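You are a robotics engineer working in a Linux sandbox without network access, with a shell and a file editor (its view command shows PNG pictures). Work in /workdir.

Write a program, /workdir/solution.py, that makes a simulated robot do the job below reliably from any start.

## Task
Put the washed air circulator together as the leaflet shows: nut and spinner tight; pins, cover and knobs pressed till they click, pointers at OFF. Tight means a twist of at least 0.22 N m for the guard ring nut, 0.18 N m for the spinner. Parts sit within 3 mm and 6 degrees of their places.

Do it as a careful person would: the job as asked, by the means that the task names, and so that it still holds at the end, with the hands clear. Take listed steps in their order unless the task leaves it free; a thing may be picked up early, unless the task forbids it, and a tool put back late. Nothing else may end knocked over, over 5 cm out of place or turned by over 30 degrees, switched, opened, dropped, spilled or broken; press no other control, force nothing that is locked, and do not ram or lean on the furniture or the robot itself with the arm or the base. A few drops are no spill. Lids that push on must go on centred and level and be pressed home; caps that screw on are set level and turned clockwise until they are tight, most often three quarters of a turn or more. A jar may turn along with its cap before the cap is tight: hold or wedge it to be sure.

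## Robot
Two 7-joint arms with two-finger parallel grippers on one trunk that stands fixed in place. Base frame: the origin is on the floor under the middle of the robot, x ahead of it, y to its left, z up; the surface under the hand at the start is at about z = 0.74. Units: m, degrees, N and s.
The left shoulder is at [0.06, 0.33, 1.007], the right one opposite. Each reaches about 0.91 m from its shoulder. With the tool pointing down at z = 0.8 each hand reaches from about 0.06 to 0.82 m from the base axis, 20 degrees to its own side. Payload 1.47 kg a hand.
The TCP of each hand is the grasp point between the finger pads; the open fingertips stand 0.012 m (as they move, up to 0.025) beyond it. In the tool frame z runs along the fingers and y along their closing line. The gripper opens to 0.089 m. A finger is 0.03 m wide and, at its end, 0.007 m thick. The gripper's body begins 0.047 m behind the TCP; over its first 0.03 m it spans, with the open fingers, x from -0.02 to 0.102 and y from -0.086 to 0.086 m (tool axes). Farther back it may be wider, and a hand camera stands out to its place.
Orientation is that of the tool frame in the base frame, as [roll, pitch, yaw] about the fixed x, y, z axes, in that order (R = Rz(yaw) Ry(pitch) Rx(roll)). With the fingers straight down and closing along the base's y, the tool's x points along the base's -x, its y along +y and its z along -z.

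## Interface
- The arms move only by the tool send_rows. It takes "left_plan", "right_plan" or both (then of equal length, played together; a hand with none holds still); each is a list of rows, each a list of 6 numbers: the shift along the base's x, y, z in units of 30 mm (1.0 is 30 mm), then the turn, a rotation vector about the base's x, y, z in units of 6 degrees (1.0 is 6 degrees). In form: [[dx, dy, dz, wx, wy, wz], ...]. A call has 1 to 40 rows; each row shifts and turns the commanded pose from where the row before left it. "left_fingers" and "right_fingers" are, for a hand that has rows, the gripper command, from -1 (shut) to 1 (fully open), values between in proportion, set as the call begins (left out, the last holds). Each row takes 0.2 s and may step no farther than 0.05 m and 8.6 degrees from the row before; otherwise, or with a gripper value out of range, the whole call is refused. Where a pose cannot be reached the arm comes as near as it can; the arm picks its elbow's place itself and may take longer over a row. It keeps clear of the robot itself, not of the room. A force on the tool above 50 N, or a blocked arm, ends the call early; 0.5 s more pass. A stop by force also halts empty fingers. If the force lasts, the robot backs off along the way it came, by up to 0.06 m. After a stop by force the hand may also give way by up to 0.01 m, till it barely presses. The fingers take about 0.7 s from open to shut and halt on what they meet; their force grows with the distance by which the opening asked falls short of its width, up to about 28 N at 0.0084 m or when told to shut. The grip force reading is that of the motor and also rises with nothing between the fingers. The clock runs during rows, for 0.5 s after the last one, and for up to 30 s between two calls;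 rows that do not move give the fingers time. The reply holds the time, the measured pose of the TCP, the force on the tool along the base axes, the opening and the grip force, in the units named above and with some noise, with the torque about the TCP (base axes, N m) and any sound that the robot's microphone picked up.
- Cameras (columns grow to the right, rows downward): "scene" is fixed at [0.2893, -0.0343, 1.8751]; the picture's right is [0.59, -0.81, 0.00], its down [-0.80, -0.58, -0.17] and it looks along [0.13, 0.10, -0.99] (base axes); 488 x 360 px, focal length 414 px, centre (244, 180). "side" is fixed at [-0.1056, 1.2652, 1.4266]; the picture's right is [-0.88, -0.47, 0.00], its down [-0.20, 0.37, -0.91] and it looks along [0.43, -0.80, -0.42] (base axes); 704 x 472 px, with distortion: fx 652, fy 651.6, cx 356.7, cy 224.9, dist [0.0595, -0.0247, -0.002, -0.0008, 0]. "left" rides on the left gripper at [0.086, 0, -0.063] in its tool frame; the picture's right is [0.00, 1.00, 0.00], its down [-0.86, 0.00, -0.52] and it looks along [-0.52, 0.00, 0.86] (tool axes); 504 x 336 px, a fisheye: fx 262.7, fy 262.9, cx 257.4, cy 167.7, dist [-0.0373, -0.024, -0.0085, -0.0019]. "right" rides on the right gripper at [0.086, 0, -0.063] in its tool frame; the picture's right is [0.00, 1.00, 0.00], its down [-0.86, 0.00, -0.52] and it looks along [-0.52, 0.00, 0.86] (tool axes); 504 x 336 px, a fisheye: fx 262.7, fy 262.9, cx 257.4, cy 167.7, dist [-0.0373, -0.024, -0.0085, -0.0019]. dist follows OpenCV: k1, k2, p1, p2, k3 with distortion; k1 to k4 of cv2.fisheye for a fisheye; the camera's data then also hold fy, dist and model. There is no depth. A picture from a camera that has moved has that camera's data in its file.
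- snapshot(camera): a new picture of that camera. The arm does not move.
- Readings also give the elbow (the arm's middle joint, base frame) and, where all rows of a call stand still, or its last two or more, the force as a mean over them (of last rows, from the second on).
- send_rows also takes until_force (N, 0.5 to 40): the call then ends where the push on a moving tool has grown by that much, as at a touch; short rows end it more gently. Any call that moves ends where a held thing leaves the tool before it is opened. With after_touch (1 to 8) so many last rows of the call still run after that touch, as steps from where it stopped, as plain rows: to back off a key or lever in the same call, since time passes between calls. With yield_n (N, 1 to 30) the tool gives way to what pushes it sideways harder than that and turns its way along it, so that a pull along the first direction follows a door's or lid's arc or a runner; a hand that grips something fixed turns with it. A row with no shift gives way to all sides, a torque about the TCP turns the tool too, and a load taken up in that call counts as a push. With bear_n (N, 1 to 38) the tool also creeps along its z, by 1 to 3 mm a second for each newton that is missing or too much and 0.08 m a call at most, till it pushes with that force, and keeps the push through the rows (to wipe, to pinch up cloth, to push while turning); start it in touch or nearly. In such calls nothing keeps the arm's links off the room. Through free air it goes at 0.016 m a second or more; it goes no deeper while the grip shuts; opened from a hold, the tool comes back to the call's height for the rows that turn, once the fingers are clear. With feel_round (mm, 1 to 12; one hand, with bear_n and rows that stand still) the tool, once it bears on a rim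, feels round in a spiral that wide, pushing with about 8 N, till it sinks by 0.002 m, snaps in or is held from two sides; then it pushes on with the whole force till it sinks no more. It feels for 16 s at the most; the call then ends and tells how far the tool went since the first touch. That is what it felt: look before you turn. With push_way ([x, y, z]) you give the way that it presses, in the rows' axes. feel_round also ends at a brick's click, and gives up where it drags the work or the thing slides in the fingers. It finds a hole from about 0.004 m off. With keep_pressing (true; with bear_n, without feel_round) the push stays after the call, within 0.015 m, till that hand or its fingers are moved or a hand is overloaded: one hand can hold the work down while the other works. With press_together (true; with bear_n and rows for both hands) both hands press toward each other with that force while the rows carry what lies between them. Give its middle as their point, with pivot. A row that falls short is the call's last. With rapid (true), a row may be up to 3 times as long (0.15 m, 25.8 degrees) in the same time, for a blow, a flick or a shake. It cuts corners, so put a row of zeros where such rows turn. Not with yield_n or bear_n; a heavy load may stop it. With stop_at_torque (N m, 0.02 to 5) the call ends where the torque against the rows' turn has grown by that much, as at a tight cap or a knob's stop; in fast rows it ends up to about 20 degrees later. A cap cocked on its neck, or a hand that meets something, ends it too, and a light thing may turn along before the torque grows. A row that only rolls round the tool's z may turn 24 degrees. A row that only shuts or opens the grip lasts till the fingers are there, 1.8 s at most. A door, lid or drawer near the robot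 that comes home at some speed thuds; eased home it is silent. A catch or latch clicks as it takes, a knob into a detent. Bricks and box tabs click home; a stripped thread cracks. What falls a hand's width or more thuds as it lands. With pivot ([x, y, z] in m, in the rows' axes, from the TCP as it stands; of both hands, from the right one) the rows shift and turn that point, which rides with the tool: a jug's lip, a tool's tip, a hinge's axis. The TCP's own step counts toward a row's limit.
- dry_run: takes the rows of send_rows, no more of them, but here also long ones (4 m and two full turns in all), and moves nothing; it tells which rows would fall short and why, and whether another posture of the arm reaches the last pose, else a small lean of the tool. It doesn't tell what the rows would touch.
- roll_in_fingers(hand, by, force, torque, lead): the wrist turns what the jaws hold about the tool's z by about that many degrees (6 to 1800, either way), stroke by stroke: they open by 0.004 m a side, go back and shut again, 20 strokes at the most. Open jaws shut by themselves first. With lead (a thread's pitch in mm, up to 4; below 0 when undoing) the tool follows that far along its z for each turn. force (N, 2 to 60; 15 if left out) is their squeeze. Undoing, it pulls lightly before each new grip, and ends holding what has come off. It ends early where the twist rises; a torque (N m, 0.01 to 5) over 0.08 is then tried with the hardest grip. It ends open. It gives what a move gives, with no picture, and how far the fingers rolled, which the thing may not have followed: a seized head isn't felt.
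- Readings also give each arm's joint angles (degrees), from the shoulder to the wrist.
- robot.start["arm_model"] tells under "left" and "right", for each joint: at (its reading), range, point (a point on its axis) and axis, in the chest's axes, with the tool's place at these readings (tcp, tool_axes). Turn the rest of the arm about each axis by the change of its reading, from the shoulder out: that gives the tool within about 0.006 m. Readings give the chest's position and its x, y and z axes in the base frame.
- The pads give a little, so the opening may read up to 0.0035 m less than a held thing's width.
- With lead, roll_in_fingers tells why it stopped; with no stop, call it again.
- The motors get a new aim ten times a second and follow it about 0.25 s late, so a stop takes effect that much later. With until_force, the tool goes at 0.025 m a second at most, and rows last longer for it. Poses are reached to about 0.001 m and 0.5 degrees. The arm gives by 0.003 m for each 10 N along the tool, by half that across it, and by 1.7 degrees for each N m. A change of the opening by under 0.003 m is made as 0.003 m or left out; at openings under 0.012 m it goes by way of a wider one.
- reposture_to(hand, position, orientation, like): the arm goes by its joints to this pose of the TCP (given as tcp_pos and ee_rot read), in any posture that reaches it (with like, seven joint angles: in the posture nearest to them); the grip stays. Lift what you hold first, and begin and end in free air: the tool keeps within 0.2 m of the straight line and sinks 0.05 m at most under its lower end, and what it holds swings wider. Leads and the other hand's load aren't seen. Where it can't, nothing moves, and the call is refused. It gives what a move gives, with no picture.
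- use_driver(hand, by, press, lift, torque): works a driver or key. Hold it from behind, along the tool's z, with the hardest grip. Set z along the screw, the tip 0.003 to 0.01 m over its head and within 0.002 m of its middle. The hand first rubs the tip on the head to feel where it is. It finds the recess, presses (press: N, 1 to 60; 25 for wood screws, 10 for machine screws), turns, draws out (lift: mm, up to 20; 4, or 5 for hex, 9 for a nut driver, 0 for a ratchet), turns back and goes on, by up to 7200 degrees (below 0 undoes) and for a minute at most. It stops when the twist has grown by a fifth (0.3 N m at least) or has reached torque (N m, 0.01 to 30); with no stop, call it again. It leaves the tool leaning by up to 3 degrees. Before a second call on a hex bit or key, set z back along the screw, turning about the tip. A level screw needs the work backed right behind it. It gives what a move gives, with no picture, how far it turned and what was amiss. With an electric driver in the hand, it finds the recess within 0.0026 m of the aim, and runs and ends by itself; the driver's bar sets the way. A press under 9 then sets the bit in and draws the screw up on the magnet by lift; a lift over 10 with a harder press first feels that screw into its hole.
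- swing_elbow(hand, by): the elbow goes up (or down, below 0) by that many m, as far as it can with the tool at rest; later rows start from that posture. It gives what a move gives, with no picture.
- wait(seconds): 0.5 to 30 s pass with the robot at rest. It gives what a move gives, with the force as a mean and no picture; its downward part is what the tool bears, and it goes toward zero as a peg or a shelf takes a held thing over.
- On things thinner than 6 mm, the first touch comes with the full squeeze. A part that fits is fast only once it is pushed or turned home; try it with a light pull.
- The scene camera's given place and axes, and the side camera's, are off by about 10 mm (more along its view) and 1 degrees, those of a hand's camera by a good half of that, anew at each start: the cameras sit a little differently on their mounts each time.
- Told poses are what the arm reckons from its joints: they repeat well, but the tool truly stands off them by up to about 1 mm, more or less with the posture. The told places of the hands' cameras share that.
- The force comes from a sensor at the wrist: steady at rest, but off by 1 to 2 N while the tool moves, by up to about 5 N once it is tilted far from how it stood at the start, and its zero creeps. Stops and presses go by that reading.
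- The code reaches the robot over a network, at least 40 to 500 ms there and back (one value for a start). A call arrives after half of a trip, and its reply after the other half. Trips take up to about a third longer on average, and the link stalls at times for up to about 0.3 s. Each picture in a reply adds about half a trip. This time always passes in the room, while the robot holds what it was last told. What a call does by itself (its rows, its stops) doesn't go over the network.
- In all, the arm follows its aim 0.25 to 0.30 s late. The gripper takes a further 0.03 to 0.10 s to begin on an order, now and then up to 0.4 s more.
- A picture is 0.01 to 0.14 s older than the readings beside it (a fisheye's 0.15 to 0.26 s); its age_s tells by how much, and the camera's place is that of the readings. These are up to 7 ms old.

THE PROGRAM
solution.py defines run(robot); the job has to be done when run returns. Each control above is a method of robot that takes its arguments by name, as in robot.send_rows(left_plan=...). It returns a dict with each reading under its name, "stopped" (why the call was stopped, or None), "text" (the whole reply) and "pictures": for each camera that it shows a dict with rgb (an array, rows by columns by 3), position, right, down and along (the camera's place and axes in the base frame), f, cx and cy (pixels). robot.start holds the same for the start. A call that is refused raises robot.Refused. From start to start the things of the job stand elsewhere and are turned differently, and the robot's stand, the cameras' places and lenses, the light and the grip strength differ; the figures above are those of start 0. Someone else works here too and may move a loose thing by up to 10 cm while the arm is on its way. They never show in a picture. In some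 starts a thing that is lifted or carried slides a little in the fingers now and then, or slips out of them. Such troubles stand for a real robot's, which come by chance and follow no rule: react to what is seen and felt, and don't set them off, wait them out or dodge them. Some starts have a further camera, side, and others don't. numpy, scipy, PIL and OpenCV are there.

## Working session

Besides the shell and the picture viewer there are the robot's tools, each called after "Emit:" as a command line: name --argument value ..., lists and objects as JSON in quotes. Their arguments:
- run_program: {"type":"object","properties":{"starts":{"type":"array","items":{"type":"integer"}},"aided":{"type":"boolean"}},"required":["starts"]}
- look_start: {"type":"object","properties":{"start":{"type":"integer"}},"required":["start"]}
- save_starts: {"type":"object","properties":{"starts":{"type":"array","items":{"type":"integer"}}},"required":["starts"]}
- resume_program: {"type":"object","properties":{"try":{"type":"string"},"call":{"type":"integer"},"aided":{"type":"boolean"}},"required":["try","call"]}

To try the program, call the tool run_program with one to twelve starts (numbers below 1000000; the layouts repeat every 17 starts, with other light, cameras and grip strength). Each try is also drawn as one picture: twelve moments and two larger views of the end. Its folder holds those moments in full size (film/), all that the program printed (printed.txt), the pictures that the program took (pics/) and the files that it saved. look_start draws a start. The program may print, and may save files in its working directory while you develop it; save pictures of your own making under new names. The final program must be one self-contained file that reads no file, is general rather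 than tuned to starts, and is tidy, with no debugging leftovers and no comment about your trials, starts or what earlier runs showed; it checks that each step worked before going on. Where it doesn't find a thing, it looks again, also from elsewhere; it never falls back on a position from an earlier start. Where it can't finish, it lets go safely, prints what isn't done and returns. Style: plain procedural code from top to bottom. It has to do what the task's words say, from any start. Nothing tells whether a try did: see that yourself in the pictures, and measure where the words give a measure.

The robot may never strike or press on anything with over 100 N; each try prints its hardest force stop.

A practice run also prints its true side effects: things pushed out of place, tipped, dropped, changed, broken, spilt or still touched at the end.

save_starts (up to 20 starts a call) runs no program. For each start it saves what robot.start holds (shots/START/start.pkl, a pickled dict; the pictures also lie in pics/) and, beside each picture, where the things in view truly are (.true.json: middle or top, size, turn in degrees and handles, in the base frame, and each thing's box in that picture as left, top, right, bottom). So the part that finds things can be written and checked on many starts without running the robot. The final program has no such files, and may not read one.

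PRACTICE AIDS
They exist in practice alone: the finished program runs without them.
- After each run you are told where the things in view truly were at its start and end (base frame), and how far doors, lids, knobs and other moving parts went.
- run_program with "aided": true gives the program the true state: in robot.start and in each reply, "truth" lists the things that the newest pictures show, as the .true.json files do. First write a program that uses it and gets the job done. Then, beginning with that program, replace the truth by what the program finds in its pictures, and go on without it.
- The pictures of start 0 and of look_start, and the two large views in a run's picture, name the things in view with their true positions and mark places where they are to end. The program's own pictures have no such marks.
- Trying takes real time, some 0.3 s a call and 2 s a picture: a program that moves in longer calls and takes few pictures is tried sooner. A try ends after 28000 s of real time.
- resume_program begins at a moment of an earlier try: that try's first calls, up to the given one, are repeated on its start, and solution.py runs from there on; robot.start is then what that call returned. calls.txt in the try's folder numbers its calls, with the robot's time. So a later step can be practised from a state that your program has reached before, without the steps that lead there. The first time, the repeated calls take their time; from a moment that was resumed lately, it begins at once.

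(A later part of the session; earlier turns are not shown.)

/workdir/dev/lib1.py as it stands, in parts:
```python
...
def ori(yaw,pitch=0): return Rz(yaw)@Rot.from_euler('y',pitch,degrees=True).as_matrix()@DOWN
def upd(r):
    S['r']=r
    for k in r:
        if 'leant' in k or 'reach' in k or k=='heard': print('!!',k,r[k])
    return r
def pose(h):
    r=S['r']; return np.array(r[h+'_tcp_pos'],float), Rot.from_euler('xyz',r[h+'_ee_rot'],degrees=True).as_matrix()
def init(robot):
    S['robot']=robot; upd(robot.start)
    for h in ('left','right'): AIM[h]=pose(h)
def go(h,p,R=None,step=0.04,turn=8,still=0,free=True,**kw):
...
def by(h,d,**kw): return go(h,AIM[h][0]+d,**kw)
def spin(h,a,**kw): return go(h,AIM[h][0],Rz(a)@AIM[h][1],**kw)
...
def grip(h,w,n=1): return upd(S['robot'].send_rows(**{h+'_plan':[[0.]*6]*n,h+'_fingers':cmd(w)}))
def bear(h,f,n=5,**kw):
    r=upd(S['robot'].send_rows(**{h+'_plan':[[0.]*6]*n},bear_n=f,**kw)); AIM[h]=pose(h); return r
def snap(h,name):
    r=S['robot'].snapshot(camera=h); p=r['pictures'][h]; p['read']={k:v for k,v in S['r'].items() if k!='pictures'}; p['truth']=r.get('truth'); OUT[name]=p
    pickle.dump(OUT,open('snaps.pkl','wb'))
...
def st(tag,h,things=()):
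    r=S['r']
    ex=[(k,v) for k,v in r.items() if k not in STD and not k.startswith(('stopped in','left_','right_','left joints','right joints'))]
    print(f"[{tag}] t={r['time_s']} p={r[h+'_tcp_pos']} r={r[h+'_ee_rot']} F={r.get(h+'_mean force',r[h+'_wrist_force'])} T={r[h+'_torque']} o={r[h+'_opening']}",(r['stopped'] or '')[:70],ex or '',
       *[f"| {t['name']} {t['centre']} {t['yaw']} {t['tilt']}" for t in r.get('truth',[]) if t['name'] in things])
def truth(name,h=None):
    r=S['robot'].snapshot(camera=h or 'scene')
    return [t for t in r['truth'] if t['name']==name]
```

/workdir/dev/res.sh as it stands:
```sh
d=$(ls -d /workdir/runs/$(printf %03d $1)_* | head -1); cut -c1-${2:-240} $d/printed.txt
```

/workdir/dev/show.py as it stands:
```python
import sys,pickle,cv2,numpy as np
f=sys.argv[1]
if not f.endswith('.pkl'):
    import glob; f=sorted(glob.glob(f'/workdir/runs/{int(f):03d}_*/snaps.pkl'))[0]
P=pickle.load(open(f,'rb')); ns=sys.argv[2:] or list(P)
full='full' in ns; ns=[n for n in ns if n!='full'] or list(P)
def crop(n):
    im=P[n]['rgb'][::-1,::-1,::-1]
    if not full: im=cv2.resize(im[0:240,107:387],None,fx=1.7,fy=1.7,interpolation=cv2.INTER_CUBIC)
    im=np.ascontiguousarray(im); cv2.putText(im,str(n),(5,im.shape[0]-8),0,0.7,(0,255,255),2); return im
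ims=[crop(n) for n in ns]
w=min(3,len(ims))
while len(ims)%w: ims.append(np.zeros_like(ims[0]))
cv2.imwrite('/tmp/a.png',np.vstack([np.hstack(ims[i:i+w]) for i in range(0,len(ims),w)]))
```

View /tmp/a.png

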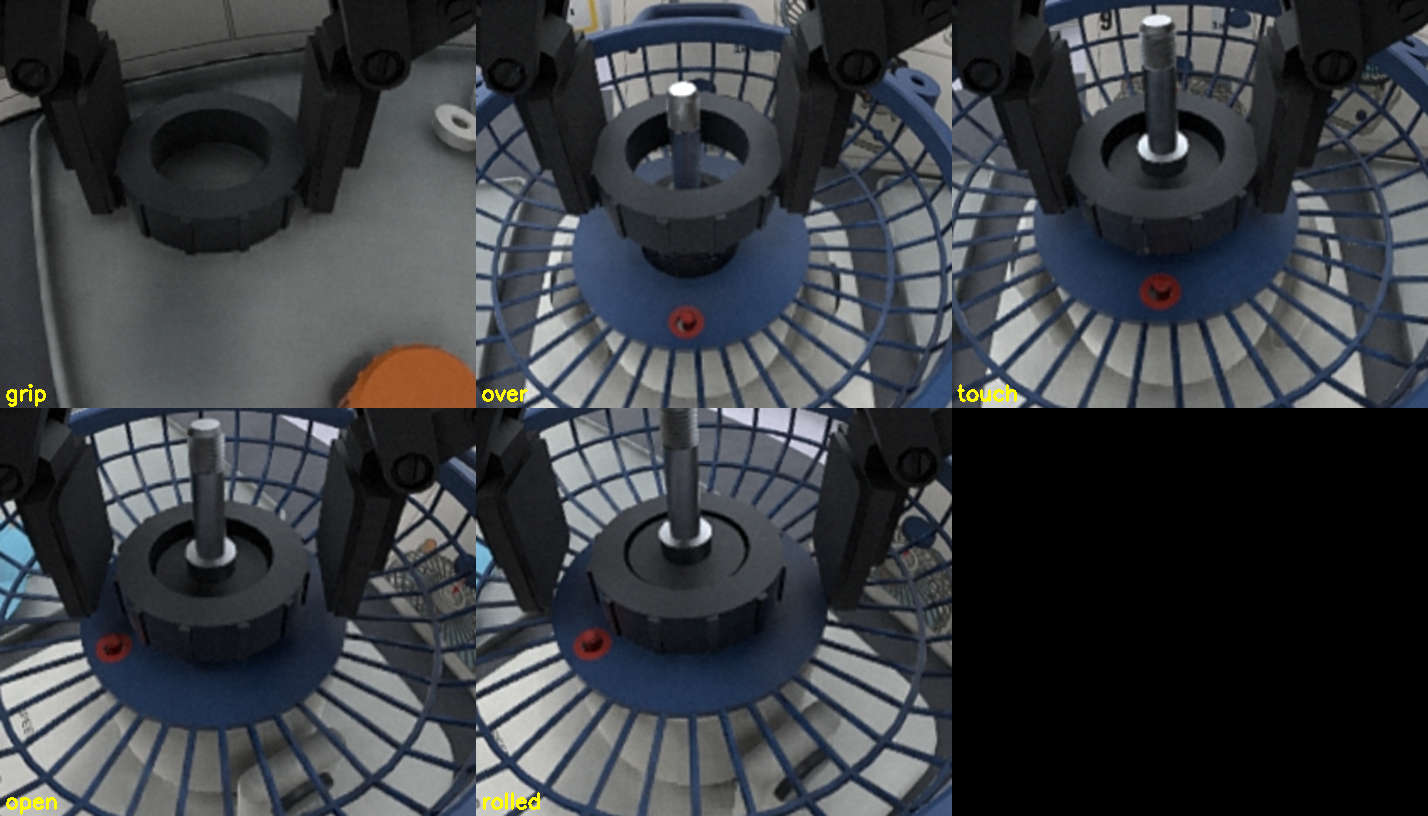

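```bash
cd /workdir; cat dev/lib1.py > solution.py; cat >> solution.py <<'E'
def run(robot):
    init(robot); h='right'; K=('guard ring nut','fan body')
    go(h,[0.47,0.139,0.8725]); 
    y=np.degrees(np.arctan2(-AIM[h][1][1,0],-AIM[h][1][0,0]))%360-360; print(y)
    for k in range(3):
        while y<-1: d=min(90,-y); spin(h,d,turn=20); y+=d
        grip(h,0)
        for i in range(5):
            r=spin(h,-60,turn=4,stop_at_torque=0.12); y-=60; st('turn',h,K)
            if r['stopped']: break
        if r['stopped']: break
        grip(h,0.06)
    for i in range(22):
        spin(h,-2 if i<14 else -5,still=2,free=False); st('small',h,K)
E
```

```text
(no output)
```

Emit:
resume_program --try "011_start0" --call 50 --aided true

```text
start 0: the program ran to its end; ended at 298 s after 53 calls; force stops 0; side effects: ac nut is still touched; picture: runs/012_start0/film.png
truly, at the start (base frame, m): fan body middle [0.445, 0.14, 0.82], turned -90.0 degrees; rear guard middle [0.477, 0.487, 0.764], turned -90.0 degrees; fan impeller middle [0.369, 0.341, 0.757], turned -90.0 degrees; front guard middle [0.483, -0.203, 0.771], turned -90.0 degrees; guard ring nut middle [0.545, -0.03, 0.751], turned -90.0 degrees; spinner middle [0.463, -0.045, 0.753], turned -95.0 degrees; centre cover middle [0.398, -0.03, 0.753], turned -90.0 degrees; locking pin middle [0.293, -0.158, 0.753], turned 59.0 degrees; locking pin middle [0.322, -0.234, 0.751], turned -13.0 degrees; locking pin middle [0.342, -0.276, 0.751], turned -55.0 degrees; control knob middle [0.346, 0.0, 0.752], turned -90.0 degrees; control knob middle [0.312, -0.109, 0.752], turned -136.0 degrees; guard tray middle [0.44, -0.145, 0.75], turned -90.0 degrees; fan leaflet middle [0.705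, -0.01, 0.873], turned -90.0 degrees; blade tray middle [0.44, 0.425, 0.746], turned -90.0 degrees
truly, at the end (base frame, m): fan body middle [0.445, 0.15, 0.821], turned -114.0 degrees; rear guard middle [0.471, 0.139, 0.861], turned -114.0 degrees; fan impeller middle [0.37, 0.345, 0.757], turned -90.0 degrees; front guard middle [0.483, -0.203, 0.771], turned -90.0 degrees; guard ring nut middle [0.468, 0.14, 0.85], turned -101.0 degrees; spinner middle [0.463, -0.045, 0.753], turned -95.0 degrees; centre cover middle [0.398, -0.03, 0.753], turned -90.0 degrees; locking pin middle [0.293, -0.158, 0.753], turned 59.0 degrees; locking pin middle [0.323, -0.232, 0.751], turned 70.0 degrees; locking pin middle [0.344, -0.275, 0.751], turned 29.0 degrees; control knob middle [0.346, 0.0, 0.752], turned -90.0 degrees; control knob middle [0.312, -0.109, 0.752], turned -136.0 degrees; blade tray middle [0.441, 0.429, 0.746], turned -90.0 degrees; fan leaflet middle [0.705, -0.01, 0.873], turned -90.0 degrees; guard tray middle [0.44, -0.145, 0.75], turned -90.0 degrees
.47, 0.139, 0.85] -77.0 0
[small] t=279.3 p=[0.4697, 0.1389, 0.8725] r=[179.4, 0.1, 24.4] F=[-1.93, -1.92, 1.17] T=[0.36, 0.06, 0.66] o=0.0488   | fan body [0.445, 0.14, 0.821] -92.0 0 | guard ring nut [0.47, 0.139, 0.85] -79.0 0
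[small] t=280.8 p=[0.4699, 0.1388, 0.8723] r=[179.4, 0.1, 22.7] F=[-0.32, -0.43, 0.35] T=[-0.41, -0.08, 0.71] o=0.0488   | fan body [0.445, 0.14, 0.82] -93.0 0 | guard ring nut [0.47, 0.139, 0.85] -80.0 0
[small] t=282.3 p=[0.4699, 0.1389, 0.8722] r=[179.3, 0.2, 20.7] F=[-2.11, -2.36, 1.09] T=[-0.35, 0.02, 0.46] o=0.0488   | fan body [0.445, 0.14, 0.82] -94.0 0 | guard ring nut [0.47, 0.139, 0.85] -81.0 0
[small] t=283.9 p=[0.47, 0.1386, 0.8721] r=[179.5, 0.3, 18.3] F=[-0.09, -0.51, 0.79] T=[0.29, -0.01, 0.67] o=0.0491   | fan body [0.445, 0.14, 0.82] -95.0 0 | guard ring nut [0.47, 0.138, 0.85] -82.0 0
[small] t=285.3 p=[0.4692, 0.1381, 0.8717] r=[179.6, 0.4, 13.1] F=[-1.79, -2.13, 0.5] T=[0.19, 0.04, 0.51] o=0.0497   | fan body [0.444, 0.141, 0.821] -97.0 0 | guard ring nut [0.469, 0.138, 0.85] -85.0 0
[small] t=286.8 p=[0.4695, 0.1385, 0.8715] r=[179.5, 0.3, 8.0] F=[-2.35, -1.78, 0.32] T=[0.1, 0.04, 0.41] o=0.0497   | fan body [0.445, 0.142, 0.82] -100.0 0 | guard ring nut [0.469, 0.138, 0.85] -87.0 0
[small] t=289.1 p=[0.4697, 0.1386, 0.8714] r=[179.5, 0.1, 3.0] F=[-1.09, -1.36, 0.27] T=[0.13, -0.02, 0.28] o=0.0501   | fan body [0.445, 0.144, 0.82] -102.0 0 | guard ring nut [0.469, 0.138, 0.85] -89.0 0
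[small] t=291.4 p=[0.4702, 0.138, 0.8714] r=[179.4, 0.2, -2.4] F=[-0.73, -0.34, -0.56] T=[0.05, -0.05, 0.0] o=0.0501   | fan body [0.445, 0.144, 0.82] -105.0 0 | guard ring nut [0.469, 0.138, 0.85] -92.0 0
[small] t=292.9 p=[0.4694, 0.1396, 0.8713] r=[179.5, -0.1, -7.2] F=[-1.05, -0.33, -3.34] T=[-0.1, -0.02, 0.01] o=0.0501   | fan body [0.445, 0.147, 0.821] -108.0 0 | guard ring nut [0.469, 0.139, 0.85] -95.0 0
[small] t=294.4 p=[0.4702, 0.1378, 0.8709] r=[179.4, -0.1, -12.3] F=[-1.03, -1.15, -3.32] T=[-0.03, -0.01, 0.14] o=0.0501   | fan body [0.446, 0.147, 0.821] -111.0 0 | guard ring nut [0.47, 0.138, 0.85] -98.0 0
[small] t=295.9 p=[0.4688, 0.1396, 0.8717] r=[179.4, 0.1, -16.8] F=[-1.56, -1.32, -3.53] T=[0.02, 0.01, 0.37] o=0.0497   | fan body [0.445, 0.15, 0.821] -114.0 0 | guard ring nut [0.468, 0.14, 0.85] -101.0 0
[small] t=297.4 p=[0.4701, 0.1392, 0.8725] r=[179.7, 0.1, -21.9] F=[-1.63, -1.46, -2.31] T=[0.06, -0.04, 0.25] o=0.0491   | fan body [0.445, 0.15, 0.821] -114.0 0 | guard ring nut [0.468, 0.14, 0.85] -101.0 0
```

```bash
cd /workdir; bash dev/res.sh 12 400 | sed 's/guard ring nut//; s/fan body//; s/F=.*T=/T=/' | head -16; cat runs/012*/calls.txt | sed -n '50,75p' | tr '\n' ';'
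```

```text
-309.3
[turn] t=191.2 p=[0.4698, 0.1393, 0.8729] r=[179.4, 0.1, 120.0] T=[0.0, 0.01, 0.04] o=0.0497   |  [0.445, 0.139, 0.82] -91.0 0 |  [0.47, 0.139, 0.852] -114.0 0
[turn] t=195.5 p=[0.4701, 0.1393, 0.8727] r=[179.5, -0.1, 60.0] T=[-0.06, 0.01, 0.05] o=0.0497   |  [0.445, 0.139, 0.82] -91.0 0 |  [0.47, 0.139, 0.852] -174.0 0
[turn] t=200.4 p=[0.4703, 0.1394, 0.8725] r=[179.5, 0.0, 0.3] T=[-0.01, -0.04, -0.01] o=0.0497   |  [0.445, 0.139, 0.82] -91.0 0 |  [0.47, 0.139, 0.852] 127.0 0
[turn] t=204.5 p=[0.4705, 0.1391, 0.8723] r=[179.2, 0.0, -59.7] T=[-0.16, 0.19, 0.0] o=0.0497   |  [0.445, 0.139, 0.82] -91.0 0 |  [0.47, 0.139, 0.852] 67.0 0
[turn] t=208.6 p=[0.4704, 0.1386, 0.872] r=[179.2, -0.1, -119.8] T=[0.02, -0.01, 0.02] o=0.0497   |  [0.445, 0.139, 0.82] -91.0 0 |  [0.47, 0.139, 0.851] 7.0 0
[turn] t=223.8 p=[0.4698, 0.1392, 0.8722] r=[179.5, 0.1, 120.2] T=[-0.02, 0.01, 0.05] o=0.0497   |  [0.445, 0.139, 0.82] -91.0 0 |  [0.47, 0.139, 0.851] -53.0 0
[turn] t=228.8 p=[0.4705, 0.1393, 0.8722] r=[179.5, 0.1, 60.2] T=[0.0, -0.02, -0.02] o=0.0497   |  [0.445, 0.139, 0.82] -91.0 0 |  [0.47, 0.139, 0.851] -113.0 0
[turn] t=232.8 p=[0.4709, 0.1388, 0.8719] r=[179.4, 0.1, 0.1] T=[0.02, -0.01, 0.04] o=0.0497   |  [0.445, 0.139, 0.82] -91.0 0 |  [0.47, 0.138, 0.851] -173.0 0
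[turn] t=236.9 p=[0.4705, 0.1384, 0.8716] r=[179.5, -0.2, -59.8] T=[0.05, -0.11, 0.04] o=0.0497   |  [0.445, 0.139, 0.821] -91.0 0 |  [0.47, 0.138, 0.851] 127.0 0
[turn] t=241.0 p=[0.4702, 0.1385, 0.8713] r=[179.5, -0.3, -119.8] T=[0.03, 0.01, 0.01] o=0.0497   |  [0.445, 0.139, 0.82] -91.0 0 |  [0.47, 0.139, 0.85] 67.0 0
[turn] t=256.6 p=[0.4701, 0.1387, 0.8728] r=[179.6, 0.0, 120.0] T=[-0.05, -0.06, 0.03] o=0.0497   |  [0.445, 0.139, 0.82] -91.0 0 |  [0.47, 0.139, 0.85] 7.0 0
[turn] t=260.8 p=[0.4702, 0.1389, 0.8726] r=[179.6, 0.0, 60.3] T=[-0.01, -0.02, 0.0] o=0.0497   |  [0.445, 0.139, 0.82] -91.0 0 |  [0.47, 0.139, 0.85] -53.0 0
[turn] t=262.8 p=[0.4703, 0.1389, 0.8725] r=[179.6, 0.0, 45.1] T=[-0.2, -0.22, -0.15] o=0.0497 stopped in row 6 (right hand): the torque grew by the amount asked; th  |  [0.445, 0.139, 0.82] -91.0 0 |  [0.47, 0.139, 0.85] -68.0 0
[small] t=264.3 p=[0.4703, 0.1389, 0.8725] r=[179.5, 0.0, 43.6] T=[0.19, 0.31, 0.29] o=0.0497   |  [0.445, 0.139, 0.82] -91.0 0 |  [0.47, 0.139, 0.85] -69.0 0
[small] t=265.8 p=[0.4703, 0.139, 0.8725] r=[179.5, 0.0, 41.8] T=[0.19, 0.27, 0.32] o=0.0497   |  [0.445, 0.139, 0.82] -91.0 0 |  [0.47, 0.139, 0.85] -71.0 0
50 177.1 s roll_in_fingers;51 178.2 s send_rows;52 180.1 s send_rows;53 182.0 s send_rows;54 183.9 s send_rows;55 185.2 s send_rows;56 187.3 s send_rows;57 191.2 s send_rows;58 195.5 s send_rows;59 200.4 s send_rows;60 204.5 s send_rows;61 208.6 s send_rows;62 210.7 s send_rows;63 212.8 s send_rows;64 214.6 s send_rows;65 216.6 s send_rows;66 217.8 s send_rows;67 219.7 s send_rows;68 223.8 s send_rows;69 228.8 s send_rows;70 232.8 s send_rows;71 236.9 s send_rows;72 241.0 s send_rows;73 243.5 s send_rows;74 245.4 s send_rows;75 247.3 s send_rows;
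```

```bash
cd /workdir; bash dev/res.sh 12 400 | sed 's/guard ring nut//; s/fan body//; s/p=.*r=/r=/' | sed -n '15,28p'; grep -c heard runs/012*/printed.txt
```

```text
[small] t=264.3 r=[179.5, 0.0, 43.6] F=[0.23, -0.08, 0.45] T=[0.19, 0.31, 0.29] o=0.0497   |  [0.445, 0.139, 0.82] -91.0 0 |  [0.47, 0.139, 0.85] -69.0 0
[small] t=265.8 r=[179.5, 0.0, 41.8] F=[0.12, 0.2, 0.44] T=[0.19, 0.27, 0.32] o=0.0497   |  [0.445, 0.139, 0.82] -91.0 0 |  [0.47, 0.139, 0.85] -71.0 0
[small] t=267.3 r=[179.4, -0.1, 40.3] F=[0.38, 0.6, 0.56] T=[0.09, 0.12, 0.4] o=0.0491   |  [0.445, 0.139, 0.82] -91.0 0 |  [0.47, 0.139, 0.85] -71.0 0
[small] t=268.8 r=[179.4, -0.1, 37.7] F=[0.53, 0.53, 0.54] T=[0.15, 0.2, 0.24] o=0.0491   |  [0.445, 0.139, 0.82] -91.0 0 |  [0.47, 0.139, 0.85] -71.0 0
[small] t=270.3 r=[179.4, -0.2, 35.7] F=[1.13, 0.45, 0.29] T=[0.03, 0.09, 0.25] o=0.0488   |  [0.445, 0.139, 0.82] -91.0 0 |  [0.47, 0.139, 0.85] -71.0 0
[small] t=271.8 r=[179.4, -0.2, 34.2] F=[-0.19, -0.79, 0.61] T=[-0.07, -0.1, 0.35] o=0.0484   |  [0.445, 0.139, 0.82] -91.0 0 |  [0.47, 0.139, 0.85] -72.0 0
[small] t=273.2 r=[179.4, -0.2, 32.3] F=[0.05, -0.51, 0.47] T=[-0.07, -0.11, 0.5] o=0.0484   |  [0.445, 0.139, 0.82] -91.0 0 |  [0.47, 0.139, 0.85] -73.0 0
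[small] t=274.8 r=[179.4, -0.2, 30.5] F=[-0.05, -0.6, 0.46] T=[-0.05, -0.06, 0.61] o=0.0484   |  [0.445, 0.139, 0.82] -91.0 0 |  [0.47, 0.139, 0.85] -75.0 0
[small] t=276.3 r=[179.4, -0.1, 28.6] F=[-0.17, -0.61, 0.56] T=[0.05, 0.07, 0.73] o=0.0484   |  [0.445, 0.139, 0.82] -91.0 0 |  [0.47, 0.139, 0.85] -76.0 0
[small] t=277.8 r=[179.4, -0.1, 26.8] F=[-0.21, -0.53, 0.56] T=[-0.15, -0.02, 0.77] o=0.0484   |  [0.445, 0.139, 0.82] -91.0 0 |  [0.47, 0.139, 0.85] -77.0 0
[small] t=279.3 r=[179.4, 0.1, 24.4] F=[-1.93, -1.92, 1.17] T=[0.36, 0.06, 0.66] o=0.0488   |  [0.445, 0.14, 0.821] -92.0 0 |  [0.47, 0.139, 0.85] -79.0 0
[small] t=280.8 r=[179.4, 0.1, 22.7] F=[-0.32, -0.43, 0.35] T=[-0.41, -0.08, 0.71] o=0.0488   |  [0.445, 0.14, 0.82] -93.0 0 |  [0.47, 0.139, 0.85] -80.0 0
[small] t=282.3 r=[179.3, 0.2, 20.7] F=[-2.11, -2.36, 1.09] T=[-0.35, 0.02, 0.46] o=0.0488   |  [0.445, 0.14, 0.82] -94.0 0 |  [0.47, 0.139, 0.85] -81.0 0
[small] t=283.9 r=[179.5, 0.3, 18.3] F=[-0.09, -0.51, 0.79] T=[0.29, -0.01, 0.67] o=0.0491   |  [0.445, 0.14, 0.82] -95.0 0 |  [0.47, 0.138, 0.85] -82.0 0
0
```

```bash
cd /workdir; grep ' 274.8 ' runs/012*/calls.txt; cat dev/lib1.py > solution.py; cat >> solution.py <<'E'
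def run(robot):
    init(robot); h='right'; K=('fan impeller',)
    grip(h,0.062); AIM[h]=pose(h); by(h,[0,0,0.1]); go(h,[0.45,-0.2,1.0],ori(-90))
    h='left'; R=ori(90)
    go(h,[0.366,0.341,0.9],R); grip(h,0.05); go(h,[0.366,0.341,0.81]); 
    c=truth(K[0],h)[0]['centre']; go(h,[c[0]-0.003,c[1],0.77-0.009+0.024],step=0.003,until_force=3); st('at',h,K)
    grip(h,0); st('grip',h,K); snap(h,'grip'); z=pose(h)[0][2]-0.744
    by(h,[0,0,0.19]); go(h,[0.47,0.139,0.91+z],still=2); st('over',h,K); snap(h,'over')
    go(h,[0.47,0.139,0.86+z],step=0.002,until_force=3); st('touch',h,K); snap(h,'touch')
    for i in range(2): bear(h,6,10,yield_n=1); st('bear',h,K)
    spin(h,-30,turn=4,stop_at_torque=0.1); st('turn',h,K)
    grip(h,0.05); st('open',h,K); by(h,[0,0,0.05]); snap(h,'up'); st('up',h,K)
    go(h,[0.42,0.42,1.0],ori(90))
    h='right'; K=('spinner','fan impeller')
    go(h,[0.463,-0.045,0.9],ori(-20)); grip(h,0.042); go(h,[0.463,-0.045,0.80])
    c=truth(K[0],h)[0]['centre']; go(h,[c[0],c[1],0.773],step=0.005,until_force=4); st('at',h,K)
    grip(h,0); st('grip',h,K); snap(h,'grip2'); z=pose(h)[0][2]-0.744
    by(h,[0,0,0.18]); go(h,[0.47,0.139,0.95],ori(0)); go(h,[0.47,0.139,0.908+z],step=0.01,still=2); st('over',h,K); snap(h,'over2')
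    go(h,[0.47,0.139,0.885+z],step=0.002,until_force=3); st('touch',h,K); snap(h,'touch2')
    for i in range(5):
        r=upd(robot.send_rows(right_plan=[[0,0,0,0,0,-1.]]*10,bear_n=4,stop_at_torque=0.15)); AIM[h]=pose(h); st('turn',h,K)
    grip(h,0.04); st('open',h,K); snap(h,'open')
E
```

```text
89 274.8 s send_rows
```

Emit:
resume_program --try "012_start0" --call 89 --aided true

```text
start 0: the program ran to its end; ended at 353 s after 42 calls; force stops 0; side effects: none; picture: runs/013_start0/film.png
truly, at the start (base frame, m): fan body middle [0.445, 0.14, 0.82], turned -90.0 degrees; rear guard middle [0.477, 0.487, 0.764], turned -90.0 degrees; fan impeller middle [0.369, 0.341, 0.757], turned -90.0 degrees; front guard middle [0.483, -0.203, 0.771], turned -90.0 degrees; guard ring nut middle [0.545, -0.03, 0.751], turned -90.0 degrees; spinner middle [0.463, -0.045, 0.753], turned -95.0 degrees; centre cover middle [0.398, -0.03, 0.753], turned -90.0 degrees; locking pin middle [0.293, -0.158, 0.753], turned 59.0 degrees; locking pin middle [0.322, -0.234, 0.751], turned -13.0 degrees; locking pin middle [0.342, -0.276, 0.751], turned -55.0 degrees; control knob middle [0.346, 0.0, 0.752], turned -90.0 degrees; control knob middle [0.312, -0.109, 0.752], turned -136.0 degrees; guard tray middle [0.44, -0.145, 0.75], turned -90.0 degrees; fan leaflet middle [0.705, -0.01, 0.873], turned -90.0 degrees; blade tray middle [0.44, 0.425, 0.746], turned -90.0 degrees
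truly, at the end (base frame, m): fan body middle [0.445, 0.139, 0.82], turned -91.0 degrees; rear guard middle [0.474, 0.139, 0.86], turned -91.0 degrees; fan impeller middle [0.473, 0.137, 0.877], turned -120.0 degrees; front guard middle [0.483, -0.203, 0.771], turned -90.0 degrees; guard ring nut middle [0.47, 0.139, 0.85], turned -75.0 degrees; spinner middle [0.47, 0.139, 0.905], turned -15.0 degrees; centre cover middle [0.398, -0.03, 0.753], turned -90.0 degrees; locking pin middle [0.293, -0.158, 0.753], turned 59.0 degrees; locking pin middle [0.323, -0.232, 0.751], turned 70.0 degrees; locking pin middle [0.344, -0.275, 0.751], turned 29.0 degrees; control knob middle [0.346, 0.0, 0.752], turned -90.0 degrees; control knob middle [0.312, -0.109, 0.752], turned -136.0 degrees; blade tray middle [0.44, 0.425, 0.746], turned -90.0 degrees; fan leaflet middle [0.705, -0.01, 0.873], turned -90.0 degrees; guard tray middle [0.44, -0.145, 0.75], turned -90.0 degrees
0.02] o=0.038   | fan impeller [0.473, 0.137, 0.877] -120.0 0
[open] t=311.5 p=[0.4701, 0.1382, 0.9054] r=[-179.8, -0.1, -120.0] F=[0.0, -0.05, -0.06] T=[-0.01, 0.0, 0.0] o=0.0501   | fan impeller [0.473, 0.137, 0.877] -120.0 0
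[up] t=312.8 p=[0.4692, 0.1388, 0.9513] r=[-179.8, -0.1, -120.0] F=[0.2, -0.4, -0.2] T=[0.04, 0.02, -0.01] o=0.0501   | fan impeller [0.473, 0.137, 0.877] -120.0 0
[at] t=324.1 p=[0.4629, -0.045, 0.7719] r=[-179.9, 0.0, 160.0] F=[-0.2, 0.0, 0.5] T=[-0.01, -0.04, 0.03] o=0.0416   | fan impeller [0.473, 0.137, 0.877] -120.0 0 | spinner [0.463, -0.045, 0.753] -95.0 0
[grip] t=326.0 p=[0.463, -0.0449, 0.7722] r=[-179.9, 0.0, 160.0] F=[-0.19, -0.05, 0.46] T=[0.0, -0.02, 0.03] o=0.0289   | fan impeller [0.473, 0.137, 0.877] -120.0 0 | spinner [0.463, -0.045, 0.753] -95.0 0
[over] t=332.2 p=[0.4694, 0.1391, 0.9355] r=[-179.9, -0.1, -180.0] F=[-0.08, 0.09, 0.38] T=[0.0, -0.02, 0.01] o=0.0289   | fan impeller [0.473, 0.137, 0.877] -120.0 0 | spinner [0.47, 0.139, 0.916] -75.0 0
[touch] t=335.1 p=[0.4702, 0.1387, 0.9257] r=[-179.9, -0.1, 179.9] F=[0.1, 0.0, 0.9] T=[-0.04, -0.03, 0.0] o=0.0289 stopped in row 7 (right hand): the force on the tool changed by as muc  | fan impeller [0.473, 0.137, 0.877] -120.0 0 | spinner [0.47, 0.139, 0.906] -75.0 0
[turn] t=338.6 p=[0.4702, 0.1388, 0.9255] r=[-179.9, 0.0, 120.3] F=[-0.7, -1.9, 3.9] T=[-0.03, 0.06, 0.05] o=0.0289   | fan impeller [0.473, 0.137, 0.877] -120.0 0 | spinner [0.47, 0.139, 0.906] -135.0 0
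[turn] t=341.5 p=[0.4704, 0.1388, 0.9252] r=[-179.9, -0.1, 60.1] F=[-1.5, -1.6, 3.9] T=[-0.07, -0.02, 0.05] o=0.0289   | fan impeller [0.473, 0.137, 0.877] -120.0 0 | spinner [0.47, 0.139, 0.906] 165.0 0
[turn] t=344.4 p=[0.4703, 0.1387, 0.9251] r=[-179.9, 0.0, 0.2] F=[-1.1, -2.7, 4.0] T=[-0.04, 0.0, 0.04] o=0.0289   | fan impeller [0.473, 0.137, 0.877] -120.0 0 | spinner [0.47, 0.139, 0.906] 105.0 0
[turn] t=347.3 p=[0.4702, 0.1386, 0.9249] r=[-179.9, -0.1, -60.0] F=[0.0, -2.3, 3.8] T=[-0.07, 0.05, 0.05] o=0.0289   | fan impeller [0.473, 0.137, 0.877] -120.0 0 | spinner [0.47, 0.139, 0.906] 45.0 0
[turn] t=350.2 p=[0.4701, 0.1386, 0.9247] r=[-179.9, 0.0, -119.7] F=[-1.2, -2.5, 3.4] T=[-0.05, 0.0, 0.04] o=0.0289   | fan impeller [0.473, 0.137, 0.877] -120.0 0 | spinner [0.47, 0.139, 0.905] -15.0 0
[open] t=352.0 p=[0.4701, 0.1386, 0.9247] r=[-179.9, 0.0, -119.8] F=[-0.34, 0.0, 0.22] T=[-0.01, -0.07, 0.01] o=0.0404   | fan impeller [0.473, 0.137, 0.877] -120.0 0 | spinner [0.47, 0.139, 0.905] -15.0 0
```

```bash
cd /workdir; bash dev/res.sh 13 260 | head -8; python3 dev/show.py 13; tail -3 runs/013*/calls.txt
```

```text
[at] t=288.6 p=[0.3658, 0.3405, 0.7853] r=[-180.0, 0.1, -90.0] F=[0.1, 0.0, 0.1] T=[-0.02, 0.01, 0.0] o=0.0501   | fan impeller [0.369, 0.341, 0.757] -90.0 0
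[grip] t=290.4 p=[0.3659, 0.3405, 0.7855] r=[-180.0, 0.1, -90.0] F=[0.15, 0.06, 0.27] T=[0.0, 0.04, -0.01] o=0.038   | fan impeller [0.369, 0.341, 0.757] -90.0 0
[over] t=295.3 p=[0.4696, 0.1387, 0.9512] r=[-179.9, 0.1, -90.0] F=[0.14, -0.58, -0.51] T=[-0.01, 0.02, 0.0] o=0.038   | fan impeller [0.472, 0.139, 0.923] -90.0 0
[touch] t=300.2 p=[0.4703, 0.1384, 0.9219] r=[-179.9, 0.1, -90.0] F=[1.0, -0.9, -0.6] T=[-0.04, -0.03, 0.0] o=0.038 stopped in row 18 (left hand): the force on the tool changed by as muc  | fan impeller [0.473, 0.139, 0.894] -90.0 0
[bear] t=303.6 p=[0.4705, 0.1379, 0.9054] r=[-179.8, 0.1, -90.0] F=[0.02, -0.14, 2.12] T=[0.06, 0.06, -0.01] o=0.038   | fan impeller [0.474, 0.139, 0.877] -90.0 0
[bear] t=306.5 p=[0.4705, 0.1379, 0.9054] r=[-179.7, 0.1, -90.0] F=[-0.52, 0.6, 5.73] T=[0.06, 0.05, -0.01] o=0.038   | fan impeller [0.474, 0.139, 0.877] -90.0 0
[turn] t=309.8 p=[0.4702, 0.1381, 0.9054] r=[-179.6, 0.0, -119.9] F=[-0.9, 0.5, 6.4] T=[0.04, 0.07, 0.02] o=0.038   | fan impeller [0.473, 0.137, 0.877] -120.0 0
[open] t=311.5 p=[0.4701, 0.1382, 0.9054] r=[-179.8, -0.1, -120.0] F=[0.0, -0.05, -0.06] T=[-0.01, 0.0, 0.0] o=0.0501   | fan impeller [0.473, 0.137, 0.877] -120.0 0
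129 350.2 s send_rows
130 352.0 s send_rows
131 352.3 s snapshot
```

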